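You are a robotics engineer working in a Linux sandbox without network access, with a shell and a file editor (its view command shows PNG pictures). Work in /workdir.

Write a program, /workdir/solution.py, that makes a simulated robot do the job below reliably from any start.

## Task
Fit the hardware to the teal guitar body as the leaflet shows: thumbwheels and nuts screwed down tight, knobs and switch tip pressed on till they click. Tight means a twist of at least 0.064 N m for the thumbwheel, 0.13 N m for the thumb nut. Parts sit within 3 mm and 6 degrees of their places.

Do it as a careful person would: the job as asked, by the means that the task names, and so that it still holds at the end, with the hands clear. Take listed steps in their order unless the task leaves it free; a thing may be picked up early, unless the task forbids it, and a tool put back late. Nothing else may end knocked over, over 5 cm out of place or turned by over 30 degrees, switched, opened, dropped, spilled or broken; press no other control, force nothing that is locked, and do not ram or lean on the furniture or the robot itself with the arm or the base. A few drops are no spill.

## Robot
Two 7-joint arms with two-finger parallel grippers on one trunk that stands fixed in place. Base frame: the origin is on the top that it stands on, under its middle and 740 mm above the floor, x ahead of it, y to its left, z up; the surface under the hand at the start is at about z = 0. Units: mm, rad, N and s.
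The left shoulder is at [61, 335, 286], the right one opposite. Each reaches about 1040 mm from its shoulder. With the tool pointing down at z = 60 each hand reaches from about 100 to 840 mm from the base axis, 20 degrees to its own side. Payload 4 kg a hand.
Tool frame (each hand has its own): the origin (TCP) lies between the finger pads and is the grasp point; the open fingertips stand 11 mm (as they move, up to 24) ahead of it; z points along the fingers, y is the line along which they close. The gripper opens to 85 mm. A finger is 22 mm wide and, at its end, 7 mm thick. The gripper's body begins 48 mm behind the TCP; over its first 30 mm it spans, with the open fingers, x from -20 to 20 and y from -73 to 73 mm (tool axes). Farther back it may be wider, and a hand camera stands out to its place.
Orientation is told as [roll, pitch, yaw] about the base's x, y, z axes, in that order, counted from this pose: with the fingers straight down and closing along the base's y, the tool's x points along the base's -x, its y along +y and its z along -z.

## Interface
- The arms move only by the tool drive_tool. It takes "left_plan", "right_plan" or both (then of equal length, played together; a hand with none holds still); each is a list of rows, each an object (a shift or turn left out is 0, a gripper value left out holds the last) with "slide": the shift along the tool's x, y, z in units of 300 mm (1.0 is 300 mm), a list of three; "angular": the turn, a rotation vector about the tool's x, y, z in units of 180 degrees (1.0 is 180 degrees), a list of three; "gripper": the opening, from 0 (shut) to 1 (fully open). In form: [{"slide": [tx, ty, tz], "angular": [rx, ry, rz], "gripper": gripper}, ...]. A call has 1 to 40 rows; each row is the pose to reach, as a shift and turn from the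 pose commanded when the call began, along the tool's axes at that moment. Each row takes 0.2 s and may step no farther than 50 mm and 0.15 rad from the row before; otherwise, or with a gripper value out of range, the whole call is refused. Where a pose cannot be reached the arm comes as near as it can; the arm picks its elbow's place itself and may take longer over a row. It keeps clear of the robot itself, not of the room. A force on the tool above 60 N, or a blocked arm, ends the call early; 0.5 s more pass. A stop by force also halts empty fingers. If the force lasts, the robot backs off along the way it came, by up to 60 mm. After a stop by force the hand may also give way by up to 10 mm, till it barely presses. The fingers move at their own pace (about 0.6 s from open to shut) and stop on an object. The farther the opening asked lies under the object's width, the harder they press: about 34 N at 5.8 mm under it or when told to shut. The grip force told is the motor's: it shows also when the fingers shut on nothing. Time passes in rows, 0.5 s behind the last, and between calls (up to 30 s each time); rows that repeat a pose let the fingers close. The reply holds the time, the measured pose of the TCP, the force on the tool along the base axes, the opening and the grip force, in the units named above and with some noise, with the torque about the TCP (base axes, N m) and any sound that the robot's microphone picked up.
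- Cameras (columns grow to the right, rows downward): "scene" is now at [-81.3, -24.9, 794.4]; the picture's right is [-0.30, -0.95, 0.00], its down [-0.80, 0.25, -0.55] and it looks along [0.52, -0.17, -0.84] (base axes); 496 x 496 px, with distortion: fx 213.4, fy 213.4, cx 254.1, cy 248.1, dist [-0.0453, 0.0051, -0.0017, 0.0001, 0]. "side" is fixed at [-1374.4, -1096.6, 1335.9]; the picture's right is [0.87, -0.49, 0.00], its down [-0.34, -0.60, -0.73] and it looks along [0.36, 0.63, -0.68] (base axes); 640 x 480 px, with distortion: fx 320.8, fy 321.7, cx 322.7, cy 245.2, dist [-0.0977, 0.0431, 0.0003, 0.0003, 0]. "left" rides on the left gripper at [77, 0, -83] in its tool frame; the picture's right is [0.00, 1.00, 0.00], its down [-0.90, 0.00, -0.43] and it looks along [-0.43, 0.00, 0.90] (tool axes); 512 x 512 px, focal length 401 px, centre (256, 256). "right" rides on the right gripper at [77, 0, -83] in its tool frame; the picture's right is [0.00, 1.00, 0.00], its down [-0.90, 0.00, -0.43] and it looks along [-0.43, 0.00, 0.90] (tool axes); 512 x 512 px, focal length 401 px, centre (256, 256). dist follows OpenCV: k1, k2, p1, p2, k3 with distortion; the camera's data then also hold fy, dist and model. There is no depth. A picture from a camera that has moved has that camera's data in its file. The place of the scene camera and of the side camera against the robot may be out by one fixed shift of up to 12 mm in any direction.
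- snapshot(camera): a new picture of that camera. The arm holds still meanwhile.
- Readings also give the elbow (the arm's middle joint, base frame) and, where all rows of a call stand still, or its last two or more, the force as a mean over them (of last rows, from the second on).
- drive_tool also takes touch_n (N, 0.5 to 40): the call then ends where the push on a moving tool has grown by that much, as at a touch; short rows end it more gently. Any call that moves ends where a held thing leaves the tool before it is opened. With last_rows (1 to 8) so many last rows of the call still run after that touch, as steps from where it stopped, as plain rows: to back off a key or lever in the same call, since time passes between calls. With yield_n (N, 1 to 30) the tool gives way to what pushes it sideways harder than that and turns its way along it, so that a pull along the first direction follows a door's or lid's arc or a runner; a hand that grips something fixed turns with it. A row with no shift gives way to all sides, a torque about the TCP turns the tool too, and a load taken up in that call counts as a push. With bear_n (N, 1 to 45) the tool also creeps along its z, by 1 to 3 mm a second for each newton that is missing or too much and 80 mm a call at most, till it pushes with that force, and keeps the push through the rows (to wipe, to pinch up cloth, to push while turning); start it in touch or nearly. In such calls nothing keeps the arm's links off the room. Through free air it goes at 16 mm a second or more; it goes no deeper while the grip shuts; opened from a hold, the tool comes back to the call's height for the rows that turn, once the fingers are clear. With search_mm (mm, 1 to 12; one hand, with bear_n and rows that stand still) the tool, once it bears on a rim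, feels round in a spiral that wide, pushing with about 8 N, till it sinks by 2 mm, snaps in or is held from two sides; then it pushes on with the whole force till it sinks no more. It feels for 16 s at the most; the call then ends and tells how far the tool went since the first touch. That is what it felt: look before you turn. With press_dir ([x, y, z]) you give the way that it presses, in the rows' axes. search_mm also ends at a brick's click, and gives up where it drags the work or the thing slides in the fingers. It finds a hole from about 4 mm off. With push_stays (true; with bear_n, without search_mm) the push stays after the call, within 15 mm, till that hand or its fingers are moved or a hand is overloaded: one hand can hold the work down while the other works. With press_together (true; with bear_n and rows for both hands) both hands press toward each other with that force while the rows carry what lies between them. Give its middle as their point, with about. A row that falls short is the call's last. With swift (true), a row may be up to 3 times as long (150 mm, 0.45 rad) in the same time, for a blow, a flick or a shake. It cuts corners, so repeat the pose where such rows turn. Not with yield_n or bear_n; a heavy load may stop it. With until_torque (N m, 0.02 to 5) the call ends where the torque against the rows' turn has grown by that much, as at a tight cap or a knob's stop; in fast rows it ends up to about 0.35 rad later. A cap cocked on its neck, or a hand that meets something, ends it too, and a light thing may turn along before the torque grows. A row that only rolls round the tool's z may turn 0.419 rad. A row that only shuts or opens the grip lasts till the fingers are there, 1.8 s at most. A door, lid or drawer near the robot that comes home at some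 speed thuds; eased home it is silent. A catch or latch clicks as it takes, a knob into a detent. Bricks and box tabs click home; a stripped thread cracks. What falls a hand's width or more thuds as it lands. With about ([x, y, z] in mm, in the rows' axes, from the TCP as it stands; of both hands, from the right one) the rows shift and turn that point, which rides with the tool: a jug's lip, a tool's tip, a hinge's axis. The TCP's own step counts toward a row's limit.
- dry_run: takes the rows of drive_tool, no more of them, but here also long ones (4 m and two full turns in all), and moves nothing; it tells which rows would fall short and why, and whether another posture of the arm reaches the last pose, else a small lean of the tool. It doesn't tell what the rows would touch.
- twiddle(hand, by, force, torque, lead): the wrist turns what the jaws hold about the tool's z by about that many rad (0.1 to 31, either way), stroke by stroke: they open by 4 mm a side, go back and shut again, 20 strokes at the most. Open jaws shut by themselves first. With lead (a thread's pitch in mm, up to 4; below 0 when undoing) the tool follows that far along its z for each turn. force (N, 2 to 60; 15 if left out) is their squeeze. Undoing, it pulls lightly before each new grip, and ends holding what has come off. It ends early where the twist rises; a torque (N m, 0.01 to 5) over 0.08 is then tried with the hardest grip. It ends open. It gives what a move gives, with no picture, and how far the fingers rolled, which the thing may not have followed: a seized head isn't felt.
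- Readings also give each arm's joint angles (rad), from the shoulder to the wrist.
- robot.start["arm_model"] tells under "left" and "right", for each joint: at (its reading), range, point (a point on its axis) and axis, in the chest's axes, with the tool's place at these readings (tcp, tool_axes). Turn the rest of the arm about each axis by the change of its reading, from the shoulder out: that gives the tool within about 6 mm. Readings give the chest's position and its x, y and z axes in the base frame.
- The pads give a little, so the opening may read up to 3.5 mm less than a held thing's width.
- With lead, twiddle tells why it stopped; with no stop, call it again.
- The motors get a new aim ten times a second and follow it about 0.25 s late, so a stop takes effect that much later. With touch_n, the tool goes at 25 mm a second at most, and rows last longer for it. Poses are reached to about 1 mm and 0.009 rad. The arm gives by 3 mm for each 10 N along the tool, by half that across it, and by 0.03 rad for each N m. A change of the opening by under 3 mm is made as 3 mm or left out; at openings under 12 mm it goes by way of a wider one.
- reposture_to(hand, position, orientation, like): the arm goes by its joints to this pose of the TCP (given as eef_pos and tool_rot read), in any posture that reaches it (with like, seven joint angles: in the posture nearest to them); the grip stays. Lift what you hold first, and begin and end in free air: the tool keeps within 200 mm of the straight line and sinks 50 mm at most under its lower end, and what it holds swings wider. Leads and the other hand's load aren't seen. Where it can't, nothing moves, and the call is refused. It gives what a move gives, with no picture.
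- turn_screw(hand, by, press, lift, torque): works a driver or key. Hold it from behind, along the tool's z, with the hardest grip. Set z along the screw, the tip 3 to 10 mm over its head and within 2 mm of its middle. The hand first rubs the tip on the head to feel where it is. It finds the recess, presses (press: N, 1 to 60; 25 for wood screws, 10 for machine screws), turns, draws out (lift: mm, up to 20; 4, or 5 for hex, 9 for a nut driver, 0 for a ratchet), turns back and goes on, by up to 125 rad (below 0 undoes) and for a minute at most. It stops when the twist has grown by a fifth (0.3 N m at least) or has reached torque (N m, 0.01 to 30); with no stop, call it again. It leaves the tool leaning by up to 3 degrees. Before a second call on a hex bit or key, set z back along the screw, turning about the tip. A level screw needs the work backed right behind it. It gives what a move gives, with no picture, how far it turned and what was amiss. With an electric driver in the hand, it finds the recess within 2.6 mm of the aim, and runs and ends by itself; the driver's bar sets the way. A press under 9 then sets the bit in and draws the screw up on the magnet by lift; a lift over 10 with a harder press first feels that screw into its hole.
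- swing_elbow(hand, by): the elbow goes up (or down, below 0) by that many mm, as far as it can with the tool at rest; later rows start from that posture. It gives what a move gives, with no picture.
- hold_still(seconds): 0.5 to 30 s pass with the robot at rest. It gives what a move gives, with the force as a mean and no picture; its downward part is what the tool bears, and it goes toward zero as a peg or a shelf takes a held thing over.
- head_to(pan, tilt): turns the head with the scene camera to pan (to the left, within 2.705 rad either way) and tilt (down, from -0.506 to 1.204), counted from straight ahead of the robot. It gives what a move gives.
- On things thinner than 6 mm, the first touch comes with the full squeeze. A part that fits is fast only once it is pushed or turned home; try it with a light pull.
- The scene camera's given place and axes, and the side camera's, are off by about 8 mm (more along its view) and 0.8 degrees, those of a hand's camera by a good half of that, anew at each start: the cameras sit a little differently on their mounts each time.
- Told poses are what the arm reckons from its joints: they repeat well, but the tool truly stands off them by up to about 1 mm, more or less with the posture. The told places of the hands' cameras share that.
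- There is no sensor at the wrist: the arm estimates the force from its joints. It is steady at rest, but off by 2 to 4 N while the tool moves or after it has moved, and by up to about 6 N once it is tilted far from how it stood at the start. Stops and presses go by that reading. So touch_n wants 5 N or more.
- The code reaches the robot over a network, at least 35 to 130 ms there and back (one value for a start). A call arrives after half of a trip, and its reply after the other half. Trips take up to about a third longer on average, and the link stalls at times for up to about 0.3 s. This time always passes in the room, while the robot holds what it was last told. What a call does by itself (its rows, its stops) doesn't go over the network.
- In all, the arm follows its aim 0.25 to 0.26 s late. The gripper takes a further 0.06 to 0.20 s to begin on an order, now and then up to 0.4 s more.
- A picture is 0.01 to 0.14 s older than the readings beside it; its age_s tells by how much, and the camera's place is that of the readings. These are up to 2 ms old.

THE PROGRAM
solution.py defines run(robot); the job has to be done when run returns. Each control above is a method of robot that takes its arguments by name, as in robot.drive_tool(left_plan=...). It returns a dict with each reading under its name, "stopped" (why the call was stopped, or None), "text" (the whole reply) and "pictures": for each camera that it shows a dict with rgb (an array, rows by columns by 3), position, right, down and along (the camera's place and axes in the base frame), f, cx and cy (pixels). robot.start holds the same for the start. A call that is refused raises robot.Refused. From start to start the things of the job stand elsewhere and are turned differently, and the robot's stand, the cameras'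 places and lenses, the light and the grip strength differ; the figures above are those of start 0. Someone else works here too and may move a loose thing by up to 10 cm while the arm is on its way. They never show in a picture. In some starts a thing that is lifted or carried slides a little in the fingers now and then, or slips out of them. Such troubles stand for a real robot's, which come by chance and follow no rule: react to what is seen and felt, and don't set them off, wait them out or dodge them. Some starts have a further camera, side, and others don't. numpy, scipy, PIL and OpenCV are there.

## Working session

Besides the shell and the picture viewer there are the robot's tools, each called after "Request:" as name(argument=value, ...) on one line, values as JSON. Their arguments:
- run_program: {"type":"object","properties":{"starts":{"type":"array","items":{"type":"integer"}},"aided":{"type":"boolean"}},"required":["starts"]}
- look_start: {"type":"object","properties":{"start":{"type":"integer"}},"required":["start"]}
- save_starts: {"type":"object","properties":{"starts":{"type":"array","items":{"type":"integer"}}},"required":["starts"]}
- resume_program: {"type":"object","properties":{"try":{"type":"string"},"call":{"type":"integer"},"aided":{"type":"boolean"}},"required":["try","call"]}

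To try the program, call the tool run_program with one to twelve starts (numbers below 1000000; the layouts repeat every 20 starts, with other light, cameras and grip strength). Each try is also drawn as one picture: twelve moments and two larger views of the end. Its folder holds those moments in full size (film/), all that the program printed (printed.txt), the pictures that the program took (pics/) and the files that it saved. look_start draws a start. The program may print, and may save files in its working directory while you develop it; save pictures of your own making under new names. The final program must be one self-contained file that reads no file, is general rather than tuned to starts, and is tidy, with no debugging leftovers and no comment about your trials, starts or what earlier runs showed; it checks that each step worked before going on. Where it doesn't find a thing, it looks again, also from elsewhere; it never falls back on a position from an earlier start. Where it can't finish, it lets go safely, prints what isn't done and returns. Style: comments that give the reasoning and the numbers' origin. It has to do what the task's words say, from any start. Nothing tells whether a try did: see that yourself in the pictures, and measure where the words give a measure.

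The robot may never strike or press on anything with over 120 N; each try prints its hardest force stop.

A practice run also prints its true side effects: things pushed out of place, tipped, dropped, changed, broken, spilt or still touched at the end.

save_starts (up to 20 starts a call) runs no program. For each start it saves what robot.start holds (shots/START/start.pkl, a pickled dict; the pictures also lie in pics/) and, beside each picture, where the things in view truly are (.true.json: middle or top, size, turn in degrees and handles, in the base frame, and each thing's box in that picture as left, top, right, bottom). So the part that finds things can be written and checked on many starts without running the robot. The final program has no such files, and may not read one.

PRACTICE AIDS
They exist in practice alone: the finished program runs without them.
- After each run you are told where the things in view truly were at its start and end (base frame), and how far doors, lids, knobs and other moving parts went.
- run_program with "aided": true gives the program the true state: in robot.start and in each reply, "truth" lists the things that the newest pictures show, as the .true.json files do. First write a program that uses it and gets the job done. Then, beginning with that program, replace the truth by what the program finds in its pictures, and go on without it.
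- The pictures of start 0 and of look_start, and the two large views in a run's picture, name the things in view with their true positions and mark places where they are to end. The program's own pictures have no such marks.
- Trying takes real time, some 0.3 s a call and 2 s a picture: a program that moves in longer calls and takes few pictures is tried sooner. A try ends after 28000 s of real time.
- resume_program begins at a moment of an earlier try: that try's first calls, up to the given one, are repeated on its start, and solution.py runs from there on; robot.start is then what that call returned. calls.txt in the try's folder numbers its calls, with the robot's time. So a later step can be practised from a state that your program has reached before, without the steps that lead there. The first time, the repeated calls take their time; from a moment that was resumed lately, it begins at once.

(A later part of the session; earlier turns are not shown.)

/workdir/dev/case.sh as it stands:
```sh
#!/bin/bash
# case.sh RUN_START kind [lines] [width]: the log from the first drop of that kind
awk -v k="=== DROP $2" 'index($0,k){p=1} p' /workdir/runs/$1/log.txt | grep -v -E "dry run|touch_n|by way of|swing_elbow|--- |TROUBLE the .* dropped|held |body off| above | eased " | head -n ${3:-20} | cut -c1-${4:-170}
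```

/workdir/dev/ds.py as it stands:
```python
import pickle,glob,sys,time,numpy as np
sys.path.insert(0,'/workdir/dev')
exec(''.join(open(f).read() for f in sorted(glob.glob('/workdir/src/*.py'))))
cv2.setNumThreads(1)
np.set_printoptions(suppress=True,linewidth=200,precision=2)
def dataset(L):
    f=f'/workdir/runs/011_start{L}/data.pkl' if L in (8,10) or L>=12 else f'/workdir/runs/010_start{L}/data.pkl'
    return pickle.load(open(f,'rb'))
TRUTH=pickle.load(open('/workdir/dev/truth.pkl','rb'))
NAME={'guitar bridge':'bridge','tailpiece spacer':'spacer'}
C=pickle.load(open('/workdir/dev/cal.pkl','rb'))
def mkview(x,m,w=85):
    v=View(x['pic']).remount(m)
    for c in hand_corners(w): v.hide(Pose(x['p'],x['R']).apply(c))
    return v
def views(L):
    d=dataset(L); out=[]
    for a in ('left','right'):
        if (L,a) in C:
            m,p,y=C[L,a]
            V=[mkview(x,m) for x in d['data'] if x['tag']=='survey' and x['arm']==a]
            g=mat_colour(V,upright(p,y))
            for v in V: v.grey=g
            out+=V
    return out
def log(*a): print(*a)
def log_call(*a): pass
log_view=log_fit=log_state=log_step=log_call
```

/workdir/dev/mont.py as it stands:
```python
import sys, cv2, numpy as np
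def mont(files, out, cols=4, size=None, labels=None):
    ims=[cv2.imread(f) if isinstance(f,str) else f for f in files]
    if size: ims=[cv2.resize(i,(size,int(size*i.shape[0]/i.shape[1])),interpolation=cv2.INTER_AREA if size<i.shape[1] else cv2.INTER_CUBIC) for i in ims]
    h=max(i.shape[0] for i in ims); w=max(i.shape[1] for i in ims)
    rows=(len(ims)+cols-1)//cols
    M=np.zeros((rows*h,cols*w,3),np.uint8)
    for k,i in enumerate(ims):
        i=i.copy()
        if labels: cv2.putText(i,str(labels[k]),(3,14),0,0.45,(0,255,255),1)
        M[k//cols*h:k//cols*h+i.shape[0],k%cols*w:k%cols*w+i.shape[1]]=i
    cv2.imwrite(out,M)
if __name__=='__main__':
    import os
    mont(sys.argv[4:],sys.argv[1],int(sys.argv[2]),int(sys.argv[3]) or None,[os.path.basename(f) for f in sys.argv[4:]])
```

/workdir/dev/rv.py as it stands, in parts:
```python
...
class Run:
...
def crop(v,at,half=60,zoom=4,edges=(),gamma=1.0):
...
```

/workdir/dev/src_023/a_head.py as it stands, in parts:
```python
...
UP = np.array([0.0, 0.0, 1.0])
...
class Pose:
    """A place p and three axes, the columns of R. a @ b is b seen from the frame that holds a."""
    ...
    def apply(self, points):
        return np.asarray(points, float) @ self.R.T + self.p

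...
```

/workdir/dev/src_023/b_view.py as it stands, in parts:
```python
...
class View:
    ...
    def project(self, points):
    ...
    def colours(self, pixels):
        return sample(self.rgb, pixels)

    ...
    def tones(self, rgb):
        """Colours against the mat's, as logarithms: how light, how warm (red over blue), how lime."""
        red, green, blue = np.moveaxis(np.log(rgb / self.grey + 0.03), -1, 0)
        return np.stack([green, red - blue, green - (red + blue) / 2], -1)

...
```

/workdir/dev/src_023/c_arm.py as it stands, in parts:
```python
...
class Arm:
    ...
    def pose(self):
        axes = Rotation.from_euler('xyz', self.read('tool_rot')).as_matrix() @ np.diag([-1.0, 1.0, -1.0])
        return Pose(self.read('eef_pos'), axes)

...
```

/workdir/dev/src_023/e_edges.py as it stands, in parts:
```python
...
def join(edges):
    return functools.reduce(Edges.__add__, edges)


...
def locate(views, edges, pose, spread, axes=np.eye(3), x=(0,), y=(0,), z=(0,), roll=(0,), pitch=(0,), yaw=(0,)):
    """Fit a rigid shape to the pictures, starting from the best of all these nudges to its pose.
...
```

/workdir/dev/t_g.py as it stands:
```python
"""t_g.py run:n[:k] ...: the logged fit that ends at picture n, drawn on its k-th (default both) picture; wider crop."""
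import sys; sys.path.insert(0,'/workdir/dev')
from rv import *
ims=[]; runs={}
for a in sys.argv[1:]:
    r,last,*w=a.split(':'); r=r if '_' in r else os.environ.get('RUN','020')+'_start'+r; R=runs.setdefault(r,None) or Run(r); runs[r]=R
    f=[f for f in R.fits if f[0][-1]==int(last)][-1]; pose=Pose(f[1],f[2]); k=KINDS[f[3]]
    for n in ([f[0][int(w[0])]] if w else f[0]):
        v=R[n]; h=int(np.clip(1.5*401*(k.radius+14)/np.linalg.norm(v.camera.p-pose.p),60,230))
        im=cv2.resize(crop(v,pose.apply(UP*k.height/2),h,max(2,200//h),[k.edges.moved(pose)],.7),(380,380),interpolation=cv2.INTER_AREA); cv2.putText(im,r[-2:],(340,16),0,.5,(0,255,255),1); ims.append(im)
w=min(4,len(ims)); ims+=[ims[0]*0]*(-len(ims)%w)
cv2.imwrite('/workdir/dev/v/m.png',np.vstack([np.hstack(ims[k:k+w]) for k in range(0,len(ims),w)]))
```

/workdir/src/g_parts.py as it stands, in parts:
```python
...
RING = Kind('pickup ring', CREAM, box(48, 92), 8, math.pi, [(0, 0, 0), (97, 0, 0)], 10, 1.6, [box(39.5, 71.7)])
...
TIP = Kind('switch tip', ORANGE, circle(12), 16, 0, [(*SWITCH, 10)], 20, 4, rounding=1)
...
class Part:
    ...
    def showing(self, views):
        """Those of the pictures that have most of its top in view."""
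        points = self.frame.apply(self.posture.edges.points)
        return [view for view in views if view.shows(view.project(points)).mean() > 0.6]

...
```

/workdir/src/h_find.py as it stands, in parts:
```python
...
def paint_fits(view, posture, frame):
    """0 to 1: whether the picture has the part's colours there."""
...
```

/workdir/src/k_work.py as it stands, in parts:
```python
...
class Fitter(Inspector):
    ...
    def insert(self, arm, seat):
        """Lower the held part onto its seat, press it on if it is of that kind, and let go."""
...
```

```bash
cd /workdir; f() { awk -v a=$2 -v b=$3 '{n=substr($2,2)+0} n>=a&&n<=b' runs/023_start$1/log.txt | grep -v -E "dry run|touch_n|by way of|swing_elbow|--- " | cut -c1-${4:-190}; }; f 98 89 104; echo; f 98 127 141; echo; f 99 76 88
```

```text
   794 #89 loose neck pickup at [ 349.23 -336.83   13.04] off [ 0.37 -0.18  0.04] -0.0 match 0.82 paint 1.0
   798 #89 down -0.4 [-0.01  0.57 -0.4 ] lift -0.2
   802 #89 shut 37.9 of 38 moved [-0.01  0.37 -0.4 ] lift 0.0
   803 #89        drive_tool {} -> stopped in row 3 (right hand): the held thing left the tool; the commanded pose is now the measured one | stopped in row 3 (right hand): the held thing lef
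   805 #89 TROUBLE the right arm was stopped: stopped in row 3 (right hand): the held thing left the tool; the commanded pose is now the measured one
   817 #91 seek neck pickup [(0.79, 348.0, -339.0, 12.0, 0), (0.69, 348.0, -339.0, 11.0, 0), (0.69, 348.0, -339.0, 11.0, 0)]
   817 #91 found neck pickup [ 348.21 -338.86   13.  ] 1.19   0.79
   821 #91    truth {'name': 'neck pickup', 'centre': [348.0, -339.0, 13.0], 'yaw': -112.0, 'tilt': 0, 'foot_top_z': [2.0, 24.0]}
   821 #91    truth {'name': 'pickup ring', 'centre': [211.0, -359.0, 6.0], 'yaw': 99.0, 'tilt': 0, 'foot_top_z': [2.0, 10.0]}
   821 #91    truth {'name': 'bridge pickup', 'centre': [350.0, -88.0, 45.0], 'yaw': 90.0, 'tilt': 0, 'foot_top_z': [34.0, 56.0]}
   821 #91    truth {'name': 'pickup ring', 'centre': [546.0, -573.0, 5.0], 'yaw': -112.0, 'tilt': 1, 'foot_top_z': [0.0, 10.0]}
   821 #91 move neck pickup right cost 0.76 w 38 lean -0.15 from [ 348.21 -338.86   13.  ] to [ 349.14 -184.6    33.8 ]
   831 #93 loose neck pickup at [ 348.74 -339.22   13.57] off [ 0.53 -0.36  0.57] -0.0 match 0.81 paint 1.0
   835 #93 down -0.34 [-0.46 -0.14 -0.34] lift 0.5
   839 #93 shut 37.9 of 38 moved [-0.26 -0.04 -0.34] lift 0.9
   850 #95 held neck pickup [0.2  0.07 0.88] [0.51 0.01 0.22] [0.65] | [0.19 0.08 0.88] [ 0.49 -0.04  0.2 ] [0.65] |
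   850 #95 body off [ 0.17 -0.28  0.19] 0.06 match [0.87 0.72] points 592
   854 #95 above [0.66 0.45 3.19] 0.44 depth wanted 10.8
   860 #95 lowered [ -0.04  -0.25 -12.41] 0.17 depth 12.41 force [-0.6 -1.1 -0.4] lift 1.1
   860 #95 eased depth 12.41 lift 1.1
   870 #97 body off [-0.23  0.34 -0.05] 0.02 match [0.83 0.73] points 743
   870 #97 seat neck pickup off [-0.31  0.2  -0.34] angle 0.2 match [0.88 0.78]
   870 #97 move pickup ring right cost 1.92 w 10.2 lean 0.0 from [ 545.89 -572.26    4.  ] to [349.16 -87.54  45.94]
   884 #99 loose pickup ring at [ 545.88 -572.69    5.54] off [-0.01 -0.43  1.54] -0.01 match 0.88 paint 1.0
   887 #99 down -0.34 [-0.51  0.13 -0.34] lift -2.0
   891 #99 shut 0.0 of 10.2 moved [-0.11 -0.17  1.56] lift 2.2
   891 #99 TROUBLE the fingers shut to 0 mm on a pickup ring of 10 mm
   895 #99 move pickup ring right cost 1.94 w 10.2 lean 0.0 from [ 545.88 -572.69    5.54] to [349.16 -87.54  45.94]
   906 #101 loose pickup ring at [ 541.05 -569.12    4.23] off [-4.83  3.56 -1.32] -0.04 match 0.89 paint 1.0
   906 #101 move pickup ring right cost 1.94 w 10.2 lean 0.0 from [ 541.05 -569.12    4.  ] to [349.16 -87.54  45.94]
   925 #103 loose pickup ring at [ 540.9  -569.62    4.32] off [-0.14 -0.5   0.32] 0.01 match 0.9 paint 1.0
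   928 #103 down 0.29 [ 0.09 -0.53  0.29] lift -1.9
   931 #103 shut 10.3 of 10.2 moved [ 0.09 -0.43  0.19] lift -1.9
   938 #103 === DROP pickup ring row 3 at [ 503.5  -553.7   146.82] now [ 468.  -478.2  145.9]
   938 #103 TROUBLE the right arm was stopped on its way: dropped

  1137 #127 loose pickup ring at [ 536.28 -565.91    4.19] off [ 0.14 -0.37  0.19] 0.0 match 0.91 paint 1.0
  1141 #127 down 0.32 [-0.08  0.21  0.32] lift 0.7
  1144 #127 shut 10.1 of 10.2 moved [-0.08 -0.19  0.22] lift -1.6
  1145 #127        drive_tool {} -> stopped in row 3 (right hand): the held thing left the tool; the commanded pose is now the measured one | stopped in row 3 (right hand): the held thing le
  1146 #127 TROUBLE the right arm was stopped: stopped in row 3 (right hand): the held thing left the tool; the commanded pose is now the measured one
  1162 #129 seek pickup ring [(0.97, 530.0, -556.0, 5.0, 0), (0.84, 530.0, -556.0, 5.0, 9), (0.2, 416.0, -610.0, 4.0, 0)]
  1162 #129 found pickup ring [ 529.83 -555.97    4.  ] 1.16   0.97
  1166 #129    truth {'name': 'pickup ring', 'centre': [211.0, -359.0, 6.0], 'yaw': 99.0, 'tilt': 0, 'foot_top_z': [2.0, 10.0]}
  1166 #129    truth {'name': 'pickup ring', 'centre': [530.0, -557.0, 5.0], 'yaw': -113.0, 'tilt': 1, 'foot_top_z': [0.0, 11.0]}
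  1166 #129    truth {'name': 'switch ring', 'centre': [490.0, -489.0, 16.0], 'yaw': -98.0, 'tilt': 0, 'foot_top_z': [14.0, 17.0]}
  1166 #129 move pickup ring right cost 1.93 w 10.2 lean 0.0 from [ 529.83 -555.97    4.  ] to [349.16 -87.54  45.94]
  1182 #131 loose pickup ring at [ 529.57 -556.38    5.56] off [-0.27 -0.4   1.56] -0.0 match 0.89 paint 1.0
  1186 #131 down 0.24 [ 0.09 -0.26  0.24] lift -0.7
  1190 #131 shut 0.0 of 10.2 moved [ 0.49 -0.66  1.44] lift 2.5
  1190 #131 TROUBLE the fingers shut to 0 mm on a pickup ring of 10 mm
  1195 #131 move pickup ring right cost 1.94 w 10.2 lean 0.0 from [ 529.57 -556.38    5.56] to [349.16 -87.54  45.94]
  1211 #133       wider [0.3  0.04 0.59] [ 1.96  0.99 -0.2 ] [0.9  0.79] [0.97 0.91]
  1211 #133 loose pickup ring at [ 527.15 -553.78    5.42] off [-2.48  2.73 -0.14] -0.02 match 0.94 paint 1.0
  1211 #133 move pickup ring right cost 1.93 w 10.2 lean 0.0 from [ 527.15 -553.78    4.  ] to [349.16 -87.54  45.94]
  1224 #135 loose pickup ring at [ 527.18 -553.93    5.09] off [ 0.03 -0.15  1.09] -0.0 match 0.95 paint 1.0
  1228 #135 down -0.39 [-0.05  0.07 -0.39] lift -2.2
  1231 #135 shut 10.1 of 10.2 moved [-0.05  0.27  0.51] lift -2.3
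  1236 #135        drive_tool {} -> stopped in row 17 (right hand): the held thing left the tool; the commanded pose is now the measured one | stopped in row 17 (right hand): the held thing 
  1237 #135 TROUBLE the right arm was stopped on its way: stopped in row 17 (right hand): the held thing left the tool; the commanded pose is now the measured one
  1251 #137 seek pickup ring [(0.87, 367.0, -144.0, 51.0, 0), (0.83, 367.0, -144.0, 55.0, 9), (0.61, 367.0, -146.0, 54.0, 36)]
  1251 #137 found pickup ring [ 367.38 -144.32   49.94] 1.59   0.87
  1255 #137    truth {'name': 'pickup ring', 'centre': [211.0, -359.0, 6.0], 'yaw': 99.0, 'tilt': 0, 'foot_top_z': [2.0, 10.0]}
  1255 #137    truth {'name': 'pickup ring', 'centre': [367.0, -145.0, 55.0], 'yaw': -89.0, 'tilt': 13, 'foot_top_z': [46.0, 65.0]}
  1255 #137    truth {'name': 'switch ring', 'centre': [490.0, -489.0, 16.0], 'yaw': -98.0, 'tilt': 0, 'foot_top_z': [14.0, 17.0]}
  1255 #137 move pickup ring right cost 2.01 w 10.2 lean 0.0 from [ 367.38 -144.32   49.94] to [349.16 -87.54  45.94]
  1271 #139       wider [-1.05 -0.12  4.23] [-11.02  -0.97   0.01] [0.69 0.64] [0.9  0.91]
  1271 #139 loose pickup ring at [ 367.7  -144.25   55.58] off [ 0.4  -0.68  5.71] -0.0 match 0.91 paint 1.0
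  1271 #139 move pickup ring right cost 3.18 w 10.2 lean -0.19 from [ 367.7  -144.25   55.09] to [ 360.   -444.04    2.  ]
  1285 #141 loose pickup ring at [ 367.69 -144.89   54.85] off [-0.06 -0.78 -0.21] -0.0 match 0.93 paint 1.0
  1289 #141 down 0.45 [0.11 0.14 0.45] lift -0.5
  1292 #141 shut 10.3 of 10.2 moved [0.11 0.14 0.25] lift -0.3
  1295 #141        drive_tool {} -> stopped in row 9 (right hand): the held thing left the tool; the commanded pose is now the measured one | stopped in row 9 (right hand): the held thing le
  1297 #141 TROUBLE the right arm was stopped on its way: stopped in row 9 (right hand): the held thing left the tool; the commanded pose is now the measured one

   757 #76 body off [-0.29  0.03 -0.09] 0.01 match [0.7  0.67] points 1111
   757 #76 seat pickup ring off [-0.21 -0.42  0.3 ] angle 0.2 match [0.94 0.92]
   757 #76 move pickup ring right cost 2.38 w 48 lean 0.0 from [ 592.03 -261.31    4.  ] to [298.9  -35.3   46.05]
   772 #78 loose pickup ring at [ 592.41 -261.95    4.48] off [ 0.38 -0.64  0.48] -0.0 match 0.94 paint 1.0
   776 #78 down 0.07 [0.45 0.24 0.07] lift 0.3
   780 #78 shut 48.1 of 48 moved [0.55 0.14 0.07] lift 0.0
   785 #78        drive_tool {} -> None | heard: thud
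   790 #78 === DROP pickup ring row 7 at [ 458.09 -261.6   140.97] now [ 417.5 -143.7  141. ]
   790 #78 TROUBLE the right arm was stopped on its way: dropped
   806 #80 seek pickup ring [(0.92, 487.0, -273.0, 5.0, 0), (0.82, 487.0, -273.0, 6.0, 0), (0.37, 467.0, -117.0, 25.0, 90)]
   806 #80 found pickup ring [ 487.19 -273.37    4.  ] 1.11   0.92
   812 #80    truth {'name': 'pickup ring', 'centre': [299.0, 62.0, 50.0], 'yaw': 90.0, 'tilt': 0, 'foot_top_z': [46.0, 54.0]}
   812 #80    truth {'name': 'pickup ring', 'centre': [487.0, -273.0, 5.0], 'yaw': -117.0, 'tilt': 2, 'foot_top_z': [0.0, 11.0]}
   812 #80    truth {'name': 'switch ring', 'centre': [409.0, -331.0, 16.0], 'yaw': -91.0, 'tilt': 0, 'foot_top_z': [14.0, 17.0]}
   812 #80 move pickup ring right cost 1.87 w 10.2 lean 0.0 from [ 487.19 -273.37    4.  ] to [298.9  -35.3   46.05]
   826 #82 loose pickup ring at [ 486.85 -273.54    6.07] off [-0.34 -0.17  2.07] -0.01 match 0.89 paint 1.0
   830 #82 down 0.14 [ 0.03 -0.25  0.14] lift 2.9
   833 #82 shut 0.0 of 10.2 moved [0.43 0.05 1.14] lift 5.1
   833 #82 TROUBLE the fingers shut to 0 mm on a pickup ring of 10 mm
   837 #82 move pickup ring right cost 1.54 w 48 lean 0.0 from [ 486.85 -273.54    6.07] to [298.9  -35.3   46.05]
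   849 #84 loose pickup ring at [ 485.17 -272.45    5.86] off [-1.68  1.09 -0.21] 0.0 match 0.87 paint 1.0
   853 #84 down -0.11 [ 0.23 -0.25 -0.11] lift 2.5
   856 #84 shut 48.1 of 48 moved [ 0.23 -0.15 -0.11] lift 2.5
   864 #84 === DROP pickup ring row 1 at [ 485.4 -272.6   93.2] now [ 478.3 -264.3  125.9]
   864 #84 TROUBLE the right arm was stopped on its way: dropped
   878 #86 seek pickup ring [(0.95, 486.0, -273.0, 5.0, 0), (0.84, 486.0, -273.0, 5.0, 5), (0.17, 477.0, -44.0, 25.0, 90)]
   878 #86 found pickup ring [ 485.89 -273.45    4.  ] 1.14   0.95
   883 #86    truth {'name': 'pickup ring', 'centre': [299.0, 62.0, 50.0], 'yaw': 90.0, 'tilt': 0, 'foot_top_z': [46.0, 54.0]}
   883 #86    truth {'name': 'pickup ring', 'centre': [486.0, -273.0, 5.0], 'yaw': -115.0, 'tilt': 2, 'foot_top_z': [0.0, 11.0]}
   883 #86    truth {'name': 'switch ring', 'centre': [409.0, -331.0, 16.0], 'yaw': -91.0, 'tilt': 0, 'foot_top_z': [14.0, 17.0]}
   883 #86 move pickup ring right cost 2.09 w 48 lean 0.0 from [ 485.89 -273.45    4.  ] to [298.9  -35.3   46.05]
   896 #88 loose pickup ring at [ 485.92 -273.38    6.21] off [0.03 0.07 2.21] 0.0 match 0.91 paint 1.0
   900 #88 down 0.04 [-0.72  0.08  0.04] lift 2.5
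   904 #88 shut 48.1 of 48 moved [-0.72  0.08  0.24] lift 2.7
```

```bash
cd /workdir; dev/case.sh 023_start91 "switch tip" 50 170; RUN=023 python dev/t_g.py 98:99:1 98:131:1 99:82:1
```

```text
  1811 #124 === DROP switch tip row 6 at [ 232.18 -108.85  122.49] now [ 330.3 -181.1  122.6]
  1833 #126 seek switch tip [(0.0, 435.0, -189.0, 64.0, 0), (-0.1, 434.0, -190.0, 44.0, 0)]
  1856 #130 seek switch tip [(0.0, 434.0, -190.0, 64.0, 0), (0.0, 233.0, -106.0, 9.0, 0), (0.0, 234.0, -108.0, 8.0, 90)]
  1888 #134 seek switch tip [(0.13, 233.0, -105.0, 10.0, 0), (0.13, 234.0, -105.0, 10.0, 0), (0.01, 236.0, -106.0, 12.0, 25)]
  1916 #138 seek switch tip [(0.4, 234.0, -105.0, 10.0, 0), (0.39, 233.0, -105.0, 10.0, 0), (0.39, 234.0, -105.0, 10.0, 0)]
  1953 #142 seek switch tip [(0.41, 234.0, -105.0, 10.0, 0), (0.4, 234.0, -105.0, 10.0, 0), (0.39, 234.0, -105.0, 10.0, 0)]
  1981 #146 seek switch tip [(0.27, 236.0, -106.0, 12.0, 22), (0.27, 236.0, -106.0, 12.0, 22), (0.27, 236.0, -106.0, 12.0, 23)]
  2010 #150 seek switch tip [(0.08, 258.0, 592.0, 9.0, 0), (0.0, 434.0, -190.0, 64.0, 0), (-0.04, 264.0, 594.0, 13.0, 0)]
  2032 #154 seek switch tip [(0.08, 258.0, 592.0, 9.0, 0), (0.0, 434.0, -190.0, 64.0, 0), (-0.05, 263.0, 594.0, 12.0, 0)]
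  2066 #158 seek switch tip [(0.49, 234.0, -106.0, 9.0, 0), (0.23, 234.0, -114.0, 7.0, 90), (0.2, 234.0, -115.0, 6.0, 90)]
  2089 #162 seek switch tip [(0.33, 236.0, -105.0, 13.0, 32), (0.32, 233.0, -105.0, 10.0, 0), (0.32, 236.0, -105.0, 12.0, 33)]
  2095 #162 TROUBLE no switch tip is to be seen on the bench
  2117 #166 seek switch tip [(0.5, 234.0, -105.0, 10.0, 0), (0.27, 240.0, -112.0, 7.0, 90), (0.27, 235.0, -106.0, 11.0, 22)]
  2141 #170 seek switch tip [(0.41, 236.0, -105.0, 11.0, 23), (0.4, 236.0, -106.0, 11.0, 24), (0.4, 236.0, -105.0, 11.0, 24)]
  2173 #174 seek switch tip [(0.4, 236.0, -105.0, 11.0, 23), (0.36, 236.0, -105.0, 11.0, 23), (0.33, 236.0, -106.0, 11.0, 22)]
  2198 #178 seek switch tip [(0.36, 236.0, -105.0, 11.0, 24), (0.36, 236.0, -105.0, 11.0, 23), (0.26, 234.0, -105.0, 10.0, 0)]
  2198 #178 found switch tip [ 235.72 -105.48   11.74] -0.31   0.36
  2203 #178 move switch tip left cost 6.64 w 12.1 lean -0.26 from [ 235.72 -105.48   11.74] to [ 204.   -262.69    2.  ]
  2241 #180 loose switch tip at [ 234.59 -106.08   11.47] off [-1.58 -0.6  -0.45] 0.0 match 0.81 paint 1.0
  2241 #180       hole 16 [108. 101.  95.  90.  84.  81.  80.  80.  79.  77.  75.  73.  74.  74.  74.  71.  68.]
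  2245 #180 down -0.74 [ 0.36 -0.18 -0.74] lift 0.3
  2250 #180 shut 11.9 of 12.1 moved [0.26 0.02 0.46] lift 1.3
  2264 #181 put down 1.23 3.9
  2269 #181 move switch tip left cost 1.31 w 12.1 lean 0.0 from [ 203.87 -262.24   10.  ] to [ 434.15 -189.85   55.71]
  2279 #183 loose switch tip at [ 203.97 -263.62   11.28] off [ 0.1  -1.38  1.28] 0.0 match 0.79 paint 1.0
  2279 #183       hole 16 [125. 126. 128. 128. 128. 129. 131. 132. 134. 134. 134. 135. 136. 138. 139. 139. 138.]
  2283 #183 down -0.68 [ 0.53  0.42 -0.68] lift 1.5
  2288 #183 shut 11.9 of 12.1 moved [0.43 0.12 0.42] lift 2.1
  2305 #185 lowered [ 0.24 -0.14 -3.77] 0.28 depth 3.77 force [ 1.7 -0.3  0.2] lift -1.7
  2306 #185        drive_tool {'bear_n': 19, 'press_dir': [-0.000821284382176207, -5.5712339129997745e-09, 0.999999662745925]} -> None | heard: snap
  2313 #185 pressed 19 depth 11.57 True
  2334 #187 seat switch tip off [-0.68 -0.16  0.08] angle 0.0 match [0.81 0.86]
  2342 #187 END cpu 190.21 MB 299
```

View /workdir/dev/v/m.png

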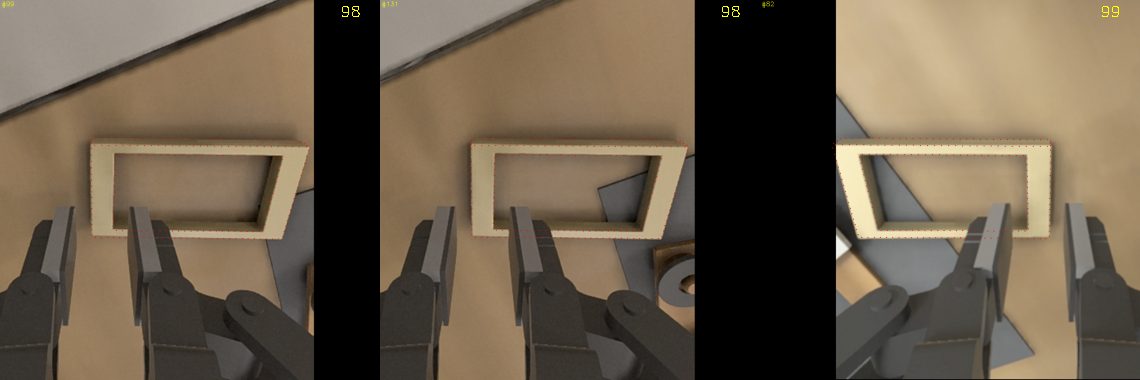

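```bash
cd /workdir; cat > dev/t_tilt.py <<'EOF'
import sys; sys.path.insert(0,'/workdir/dev')
from rv import *
def one(d):
    R=Run(os.path.basename(d)); out=[]
    for ns,p,Rm,k in R.fits:
        if k=='pickup ring' and len(ns)==2 and Rm[2,2]>0.9999:
            views=[R[n] for n in ns]; pose=Pose(p,Rm)
            q,m=locate(views,RING.edges if p[2]<30 else RING.proud,pose,[1,1,1,.02,.02,.05],pose.R)
            q0,m0=locate(views,RING.edges if p[2]<30 else RING.proud,pose,[1,1,1,0,0,.05],pose.R)
            out.append('%s #%d z %.1f -> %.1f tilt %s match %.2f -> %.2f'%(d[-11:],ns[-1],p[2],q.p[2],Rotation.from_matrix(pose.R.T@q.R).as_rotvec(degrees=True)[:2].round(1),m0.mean(),m.mean()))
    return out
from multiprocessing import Pool
for o in Pool(2).map(one,sorted(glob.glob('/workdir/runs/022_*'))+['/workdir/runs/023_start98','/workdir/runs/023_start99'],1): print('\n'.join(o))
EOF
python dev/t_tilt.py
```

```text
022_start60 #111 z 1.2 -> 1.0 tilt [ 0.4 -0.6] match 0.94 -> 0.95
022_start60 #115 z 45.4 -> 45.2 tilt [ 0.3 -0.2] match 0.92 -> 0.93
022_start60 #117 z 1.2 -> 1.2 tilt [ 0.  -0.1] match 0.96 -> 0.96
022_start60 #121 z 45.1 -> 45.2 tilt [-0.3 -0.4] match 0.91 -> 0.92
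022_start61 #121 z -0.4 -> -0.3 tilt [0.4 0. ] match 0.93 -> 0.93
022_start61 #146 z 1.5 -> 1.6 tilt [-0.3 -0.3] match 0.96 -> 0.96
022_start61 #150 z 1.4 -> 1.5 tilt [-0.2 -0.6] match 0.95 -> 0.96
022_start61 #162 z 55.9 -> 55.9 tilt [-0.1  0. ] match 0.92 -> 0.92
022_start61 #164 z 55.8 -> 55.6 tilt [-0.5 -0. ] match 0.92 -> 0.93
022_start61 #168 z 53.4 -> 53.4 tilt [-0.1 -0.5] match 0.90 -> 0.91
022_start61 #170 z 53.7 -> 53.6 tilt [-0.  -0.3] match 0.93 -> 0.93
022_start61 #172 z 54.1 -> 54.1 tilt [-0.2 -0. ] match 0.93 -> 0.93
022_start61 #174 z 53.8 -> 54.0 tilt [ 0.4 -0.4] match 0.91 -> 0.91
022_start61 #178 z 53.4 -> 53.6 tilt [ 0.3 -0.4] match 0.94 -> 0.94
022_start61 #180 z 54.0 -> 54.0 tilt [-0.1 -0.2] match 0.93 -> 0.93
022_start61 #182 z 53.8 -> 53.7 tilt [ 0.  -0.3] match 0.92 -> 0.92
022_start61 #184 z 53.7 -> 53.7 tilt [ 0.1 -0.3] match 0.93 -> 0.93
022_start61 #188 z 53.6 -> 53.6 tilt [-0.  -0.5] match 0.92 -> 0.93
022_start61 #190 z 53.9 -> 53.8 tilt [-0.  -0.1] match 0.92 -> 0.92
022_start61 #192 z 53.7 -> 53.7 tilt [-0.1 -0.3] match 0.94 -> 0.94
022_start61 #194 z 53.7 -> 53.7 tilt [ 0.2 -0.4] match 0.93 -> 0.94
022_start61 #198 z 53.8 -> 53.9 tilt [0.5 0.1] match 0.92 -> 0.92
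022_start61 #200 z 53.4 -> 53.2 tilt [ 0.  -0.6] match 0.92 -> 0.93
022_start61 #202 z 53.9 -> 53.8 tilt [-0.1 -0.3] match 0.93 -> 0.94
022_start61 #204 z 53.8 -> 53.8 tilt [ 0.1 -0.2] match 0.93 -> 0.93
022_start61 #208 z 54.4 -> 54.7 tilt [-1.6 -0.2] match 0.93 -> 0.96
022_start61 #210 z 54.5 -> 54.8 tilt [-1.6 -0.4] match 0.94 -> 0.97
022_start61 #212 z 54.2 -> 54.9 tilt [-1.6 -0.5] match 0.85 -> 0.91
022_start61 #216 z 53.4 -> 53.3 tilt [0.1 0.1] match 0.91 -> 0.91
022_start61 #218 z 53.6 -> 53.7 tilt [-0.1  0.2] match 0.92 -> 0.92
022_start61 #220 z 53.4 -> 53.3 tilt [0.1 0. ] match 0.93 -> 0.93
022_start61 #222 z 53.9 -> 53.9 tilt [-0.2 -0.2] match 0.91 -> 0.91
022_start61 #226 z 54.1 -> 54.2 tilt [-0.3 -0.6] match 0.89 -> 0.89
022_start61 #228 z 53.4 -> 53.3 tilt [ 0.1 -0.1] match 0.93 -> 0.93
022_start61 #230 z 53.9 -> 53.9 tilt [-0.1  0.2] match 0.92 -> 0.92
022_start61 #232 z 53.3 -> 53.2 tilt [0.3 0.5] match 0.88 -> 0.89
022_start61 #236 z 53.4 -> 53.3 tilt [0.2 0.6] match 0.91 -> 0.91
022_start61 #238 z 53.5 -> 53.6 tilt [-0.1  0.1] match 0.92 -> 0.92
022_start61 #240 z 53.6 -> 53.7 tilt [-0.2  0.1] match 0.89 -> 0.89
022_start61 #242 z 53.9 -> 53.9 tilt [-0.2 -0.5] match 0.89 -> 0.90
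022_start61 #246 z 53.6 -> 53.6 tilt [-0.1 -0.2] match 0.91 -> 0.91
022_start61 #248 z 53.4 -> 53.4 tilt [ 0.  -0.1] match 0.92 -> 0.92
022_start61 #250 z 53.5 -> 53.5 tilt [-0.1  0.3] match 0.92 -> 0.92
022_start61 #252 z 53.5 -> 53.5 tilt [-0.   0.1] match 0.90 -> 0.90
022_start61 #256 z 53.7 -> 53.6 tilt [0.1 0. ] match 0.90 -> 0.90
022_start61 #258 z 53.5 -> 53.4 tilt [ 0.1 -0.2] match 0.92 -> 0.92
022_start61 #260 z 53.2 -> 53.0 tilt [ 0.4 -0.4] match 0.91 -> 0.92
022_start61 #262 z 53.8 -> 53.8 tilt [-0.1 -0.1] match 0.90 -> 0.90
022_start61 #266 z 53.5 -> 53.5 tilt [0.  0.3] match 0.90 -> 0.90
022_start61 #268 z 53.4 -> 53.4 tilt [ 0.1 -0.1] match 0.92 -> 0.92
022_start61 #270 z 53.5 -> 53.5 tilt [-0.1 -0.2] match 0.92 -> 0.92
022_start61 #272 z 53.9 -> 54.0 tilt [-0.3 -0.2] match 0.90 -> 0.90
022_start61 #276 z 53.5 -> 53.4 tilt [0.2 0.1] match 0.90 -> 0.90
022_start61 #278 z 53.6 -> 53.6 tilt [-0.   0.2] match 0.93 -> 0.93
022_start61 #280 z 53.4 -> 53.3 tilt [ 0.1 -0. ] match 0.93 -> 0.93
022_start61 #282 z 53.6 -> 53.5 tilt [0.1 0.1] match 0.90 -> 0.90
022_start61 #286 z 53.4 -> 53.4 tilt [0.2 0.4] match 0.89 -> 0.89
022_start61 #288 z 53.8 -> 53.8 tilt [-0.   0.1] match 0.94 -> 0.94
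022_start61 #290 z 53.5 -> 53.4 tilt [ 0.1 -0.2] match 0.93 -> 0.93
022_start61 #292 z 53.7 -> 53.7 tilt [-0.  -0.3] match 0.92 -> 0.93
022_start61 #296 z 53.4 -> 53.4 tilt [ 0.1 -0. ] match 0.92 -> 0.92
022_start61 #298 z 53.6 -> 53.6 tilt [-0.4  0.2] match 0.89 -> 0.90
022_start61 #300 z 53.8 -> 53.8 tilt [-0.1 -0.3] match 0.91 -> 0.91
022_start61 #302 z 53.6 -> 53.6 tilt [-0.  -0.1] match 0.92 -> 0.92
022_start61 #306 z 55.1 -> 54.8 tilt [ 1.4 -0.6] match 0.93 -> 0.96
022_start61 #308 z 54.9 -> 54.4 tilt [1.8 0.3] match 0.93 -> 0.97
022_start61 #310 z 54.2 -> 55.0 tilt [ 1.6 -0.4] match 0.89 -> 0.93
022_start61 #314 z 46.4 -> 46.4 tilt [ 0.3 -0.2] match 0.94 -> 0.94
022_start63 #132 z 1.2 -> 1.3 tilt [ 0.3 -0.1] match 0.95 -> 0.95
022_start63 #136 z 44.7 -> 44.6 tilt [ 0.  -0.9] match 0.93 -> 0.94
022_start63 #138 z 1.2 -> 1.2 tilt [ 0.1 -0.9] match 0.94 -> 0.95
022_start63 #142 z 45.4 -> 45.4 tilt [ 0.1 -0.7] match 0.92 -> 0.92
022_start65 #203 z 1.7 -> 1.7 tilt [ 0.1 -0.3] match 0.95 -> 0.95
022_start65 #207 z 46.4 -> 46.7 tilt [0.8 0.4] match 0.92 -> 0.94
022_start65 #209 z -0.6 -> -0.8 tilt [-0.2 -0.4] match 0.90 -> 0.90
022_start65 #213 z 45.3 -> 45.5 tilt [ 0.4 -0.7] match 0.93 -> 0.94
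022_start66 #116 z 1.8 -> 1.9 tilt [0.3 0. ] match 0.93 -> 0.93
022_start66 #131 z 52.1 -> 51.1 tilt [ 6.9 -0. ] match 0.75 -> 0.98
022_start66 #133 z 51.7 -> 51.3 tilt [ 6.7 -0.3] match 0.74 -> 0.98
022_start66 #140 z 53.4 -> 51.1 tilt [ 6.9 -0.2] match 0.64 -> 0.95
022_start66 #147 z 1.9 -> 2.1 tilt [-0.4 -0.3] match 0.93 -> 0.94
022_start66 #151 z 45.7 -> 45.8 tilt [-0.2 -0.2] match 0.91 -> 0.92
022_start66 #153 z 1.3 -> 1.3 tilt [0.1 0.4] match 0.95 -> 0.95
022_start66 #157 z 45.5 -> 45.6 tilt [-0.1  0.4] match 0.94 -> 0.94
022_start68 #111 z 0.8 -> 0.9 tilt [-0.1  0.3] match 0.90 -> 0.90
022_start68 #115 z 46.5 -> 46.5 tilt [-0.   0.4] match 0.94 -> 0.94
022_start68 #117 z 2.2 -> 2.2 tilt [-0.4  0.4] match 0.95 -> 0.96
022_start68 #121 z 46.0 -> 45.9 tilt [0.2 0.9] match 0.91 -> 0.91
022_start70 #110 z 1.3 -> 1.3 tilt [-0.   0.7] match 0.96 -> 0.97
022_start70 #114 z 1.3 -> 1.3 tilt [0.1 0.9] match 0.95 -> 0.96
022_start70 #118 z 45.1 -> 45.2 tilt [ 0.2 -0.2] match 0.95 -> 0.95
022_start70 #122 z 45.4 -> 45.5 tilt [ 0.1 -0.4] match 0.93 -> 0.93
022_start70 #124 z 1.3 -> 1.3 tilt [-0.1 -0. ] match 0.91 -> 0.91
022_start70 #128 z 45.1 -> 45.2 tilt [-0.   0.3] match 0.90 -> 0.90
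022_start72 #115 z -0.1 -> -0.0 tilt [ 0.2 -0.1] match 0.92 -> 0.92
022_start72 #119 z 46.2 -> 46.4 tilt [0.3 0.1] match 0.93 -> 0.93
022_start72 #121 z 0.7 -> 1.2 tilt [-1.3 -0.4] match 0.88 -> 0.94
022_start72 #125 z 0.6 -> 1.2 tilt [-1.5 -0.4] match 0.88 -> 0.94
022_start72 #129 z 45.8 -> 45.8 tilt [ 0.2 -0.1] match 0.93 -> 0.93
022_start73 #111 z -1.3 -> -1.4 tilt [-0.1  0.2] match 0.90 -> 0.90
022_start73 #115 z 45.4 -> 45.6 tilt [ 0.3 -0.5] match 0.92 -> 0.93
022_start73 #117 z -0.6 -> -0.6 tilt [-0.1 -0.1] match 0.91 -> 0.91
022_start73 #121 z 45.2 -> 45.1 tilt [-0.4 -0.1] match 0.90 -> 0.91
022_start74 #111 z 1.8 -> 1.9 tilt [-0.2  0. ] match 0.96 -> 0.96
022_start74 #115 z 46.5 -> 46.5 tilt [-0.2 -0.6] match 0.89 -> 0.89
022_start74 #117 z 2.2 -> 2.3 tilt [-0.2 -0.1] match 0.96 -> 0.96
022_start74 #121 z 46.2 -> 46.2 tilt [0.  0.2] match 0.94 -> 0.95
022_start75 #121 z 0.7 -> 0.6 tilt [-0.2  0.5] match 0.96 -> 0.97
022_start75 #125 z 44.8 -> 44.7 tilt [0.1 0.8] match 0.93 -> 0.94
022_start75 #127 z 0.5 -> 1.1 tilt [-1.4 -1.3] match 0.90 -> 0.95
022_start75 #131 z 45.6 -> 45.5 tilt [ 0.1 -0.6] match 0.95 -> 0.95
022_start76 #111 z 2.2 -> 2.2 tilt [ 0. -0.] match 0.96 -> 0.96
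022_start76 #115 z 46.7 -> 46.8 tilt [-0.4  0.5] match 0.90 -> 0.90
022_start76 #117 z 0.3 -> 0.5 tilt [-0.5  0.3] match 0.93 -> 0.94
022_start76 #121 z 46.4 -> 46.4 tilt [-0.   0.7] match 0.93 -> 0.94
023_start98 #99 z 1.5 -> 0.8 tilt [ 1.5 -0.8] match 0.88 -> 0.93
023_start98 #101 z 0.2 -> 0.9 tilt [ 1.4 -0.6] match 0.89 -> 0.93
023_start98 #103 z 0.3 -> 0.9 tilt [ 1.5 -0.2] match 0.90 -> 0.95
023_start98 #127 z 0.2 -> 0.4 tilt [0.9 0.2] match 0.91 -> 0.93
023_start98 #131 z 1.6 -> 1.0 tilt [ 1.2 -1. ] match 0.89 -> 0.93
023_start98 #145 z 45.6 -> 45.8 tilt [-0.4  0.1] match 0.93 -> 0.94
023_start98 #149 z 45.9 -> 46.0 tilt [-0.3 -0.2] match 0.93 -> 0.93
023_start98 #151 z 1.3 -> 1.4 tilt [-0.2  0.3] match 0.96 -> 0.96
023_start98 #155 z 1.5 -> 1.6 tilt [-0.2  0.2] match 0.96 -> 0.96
023_start98 #159 z 1.1 -> 1.1 tilt [0.  0.2] match 0.96 -> 0.96
023_start98 #163 z 45.3 -> 45.5 tilt [-0.4  0. ] match 0.88 -> 0.89
023_start99 #68 z -0.1 -> -0.0 tilt [-0.4  0.2] match 0.91 -> 0.91
023_start99 #72 z 0.0 -> 0.1 tilt [-0.2  0.1] match 0.90 -> 0.90
023_start99 #76 z 46.4 -> 46.5 tilt [-0.6  0.3] match 0.93 -> 0.94
023_start99 #78 z 0.5 -> 0.7 tilt [-0.6  0.2] match 0.93 -> 0.95
023_start99 #82 z 2.1 -> 1.4 tilt [1.5 0.8] match 0.89 -> 0.93
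023_start99 #84 z 1.9 -> 1.4 tilt [1.6 0.6] match 0.87 -> 0.93
023_start99 #88 z 2.2 -> 1.8 tilt [1.2 0.5] match 0.91 -> 0.97
023_start99 #92 z 45.9 -> 45.8 tilt [0.1 0.5] match 0.93 -> 0.93
```

```bash
cd /workdir; cat > dev/t_rim2.py <<'EOF'
import sys; sys.path.insert(0,'/workdir/dev')
from rv import *
R=Run('023_start91'); ims=[]; k=TIP
part=Part(TIP,Pose((234.3,-105.5,2)))
views=part.showing([R[n] for n in range(125,147)])
fr,match=locate(views,k.edges,part.pose,[1,1,.5,0,0,0])
for v,m in zip(views,match):
    ims.append(crop(v,fr.apply(UP*8),25,4,[],.8)); print(v.n,round(m,2),round(paint_fits(v,k.standing,fr),2),v.tones(np.median(v.colours(v.project(fr.apply(k.standing.face))),0)))
ims+=[ims[0]*0]*(-len(ims)%6)
cv2.imwrite('/workdir/dev/v/m.png',np.vstack([np.hstack(ims[k:k+6]) for k in range(0,len(ims),6)]))
EOF
python dev/t_rim2.py
```

```text
125 0.0 0.0 [ 0.8  -0.11  0.09]
126 0.26 0.0 [0.66 0.47 0.05]
127 0.21 0.0 [ 0.77 -0.1   0.1 ]
128 0.63 1.0 [0.36 0.89 0.01]
129 0.86 1.0 [0.26 1.22 0.1 ]
130 0.02 0.0 [ 0.82 -0.19  0.13]
131 0.83 1.0 [0.35 1.23 0.09]
132 0.31 0.0 [ 0.56  0.46 -0.  ]
138 0.58 0.87 [0.43 0.82 0.05]
145 0.0 0.0 [ 0.6  -0.21  0.13]
```

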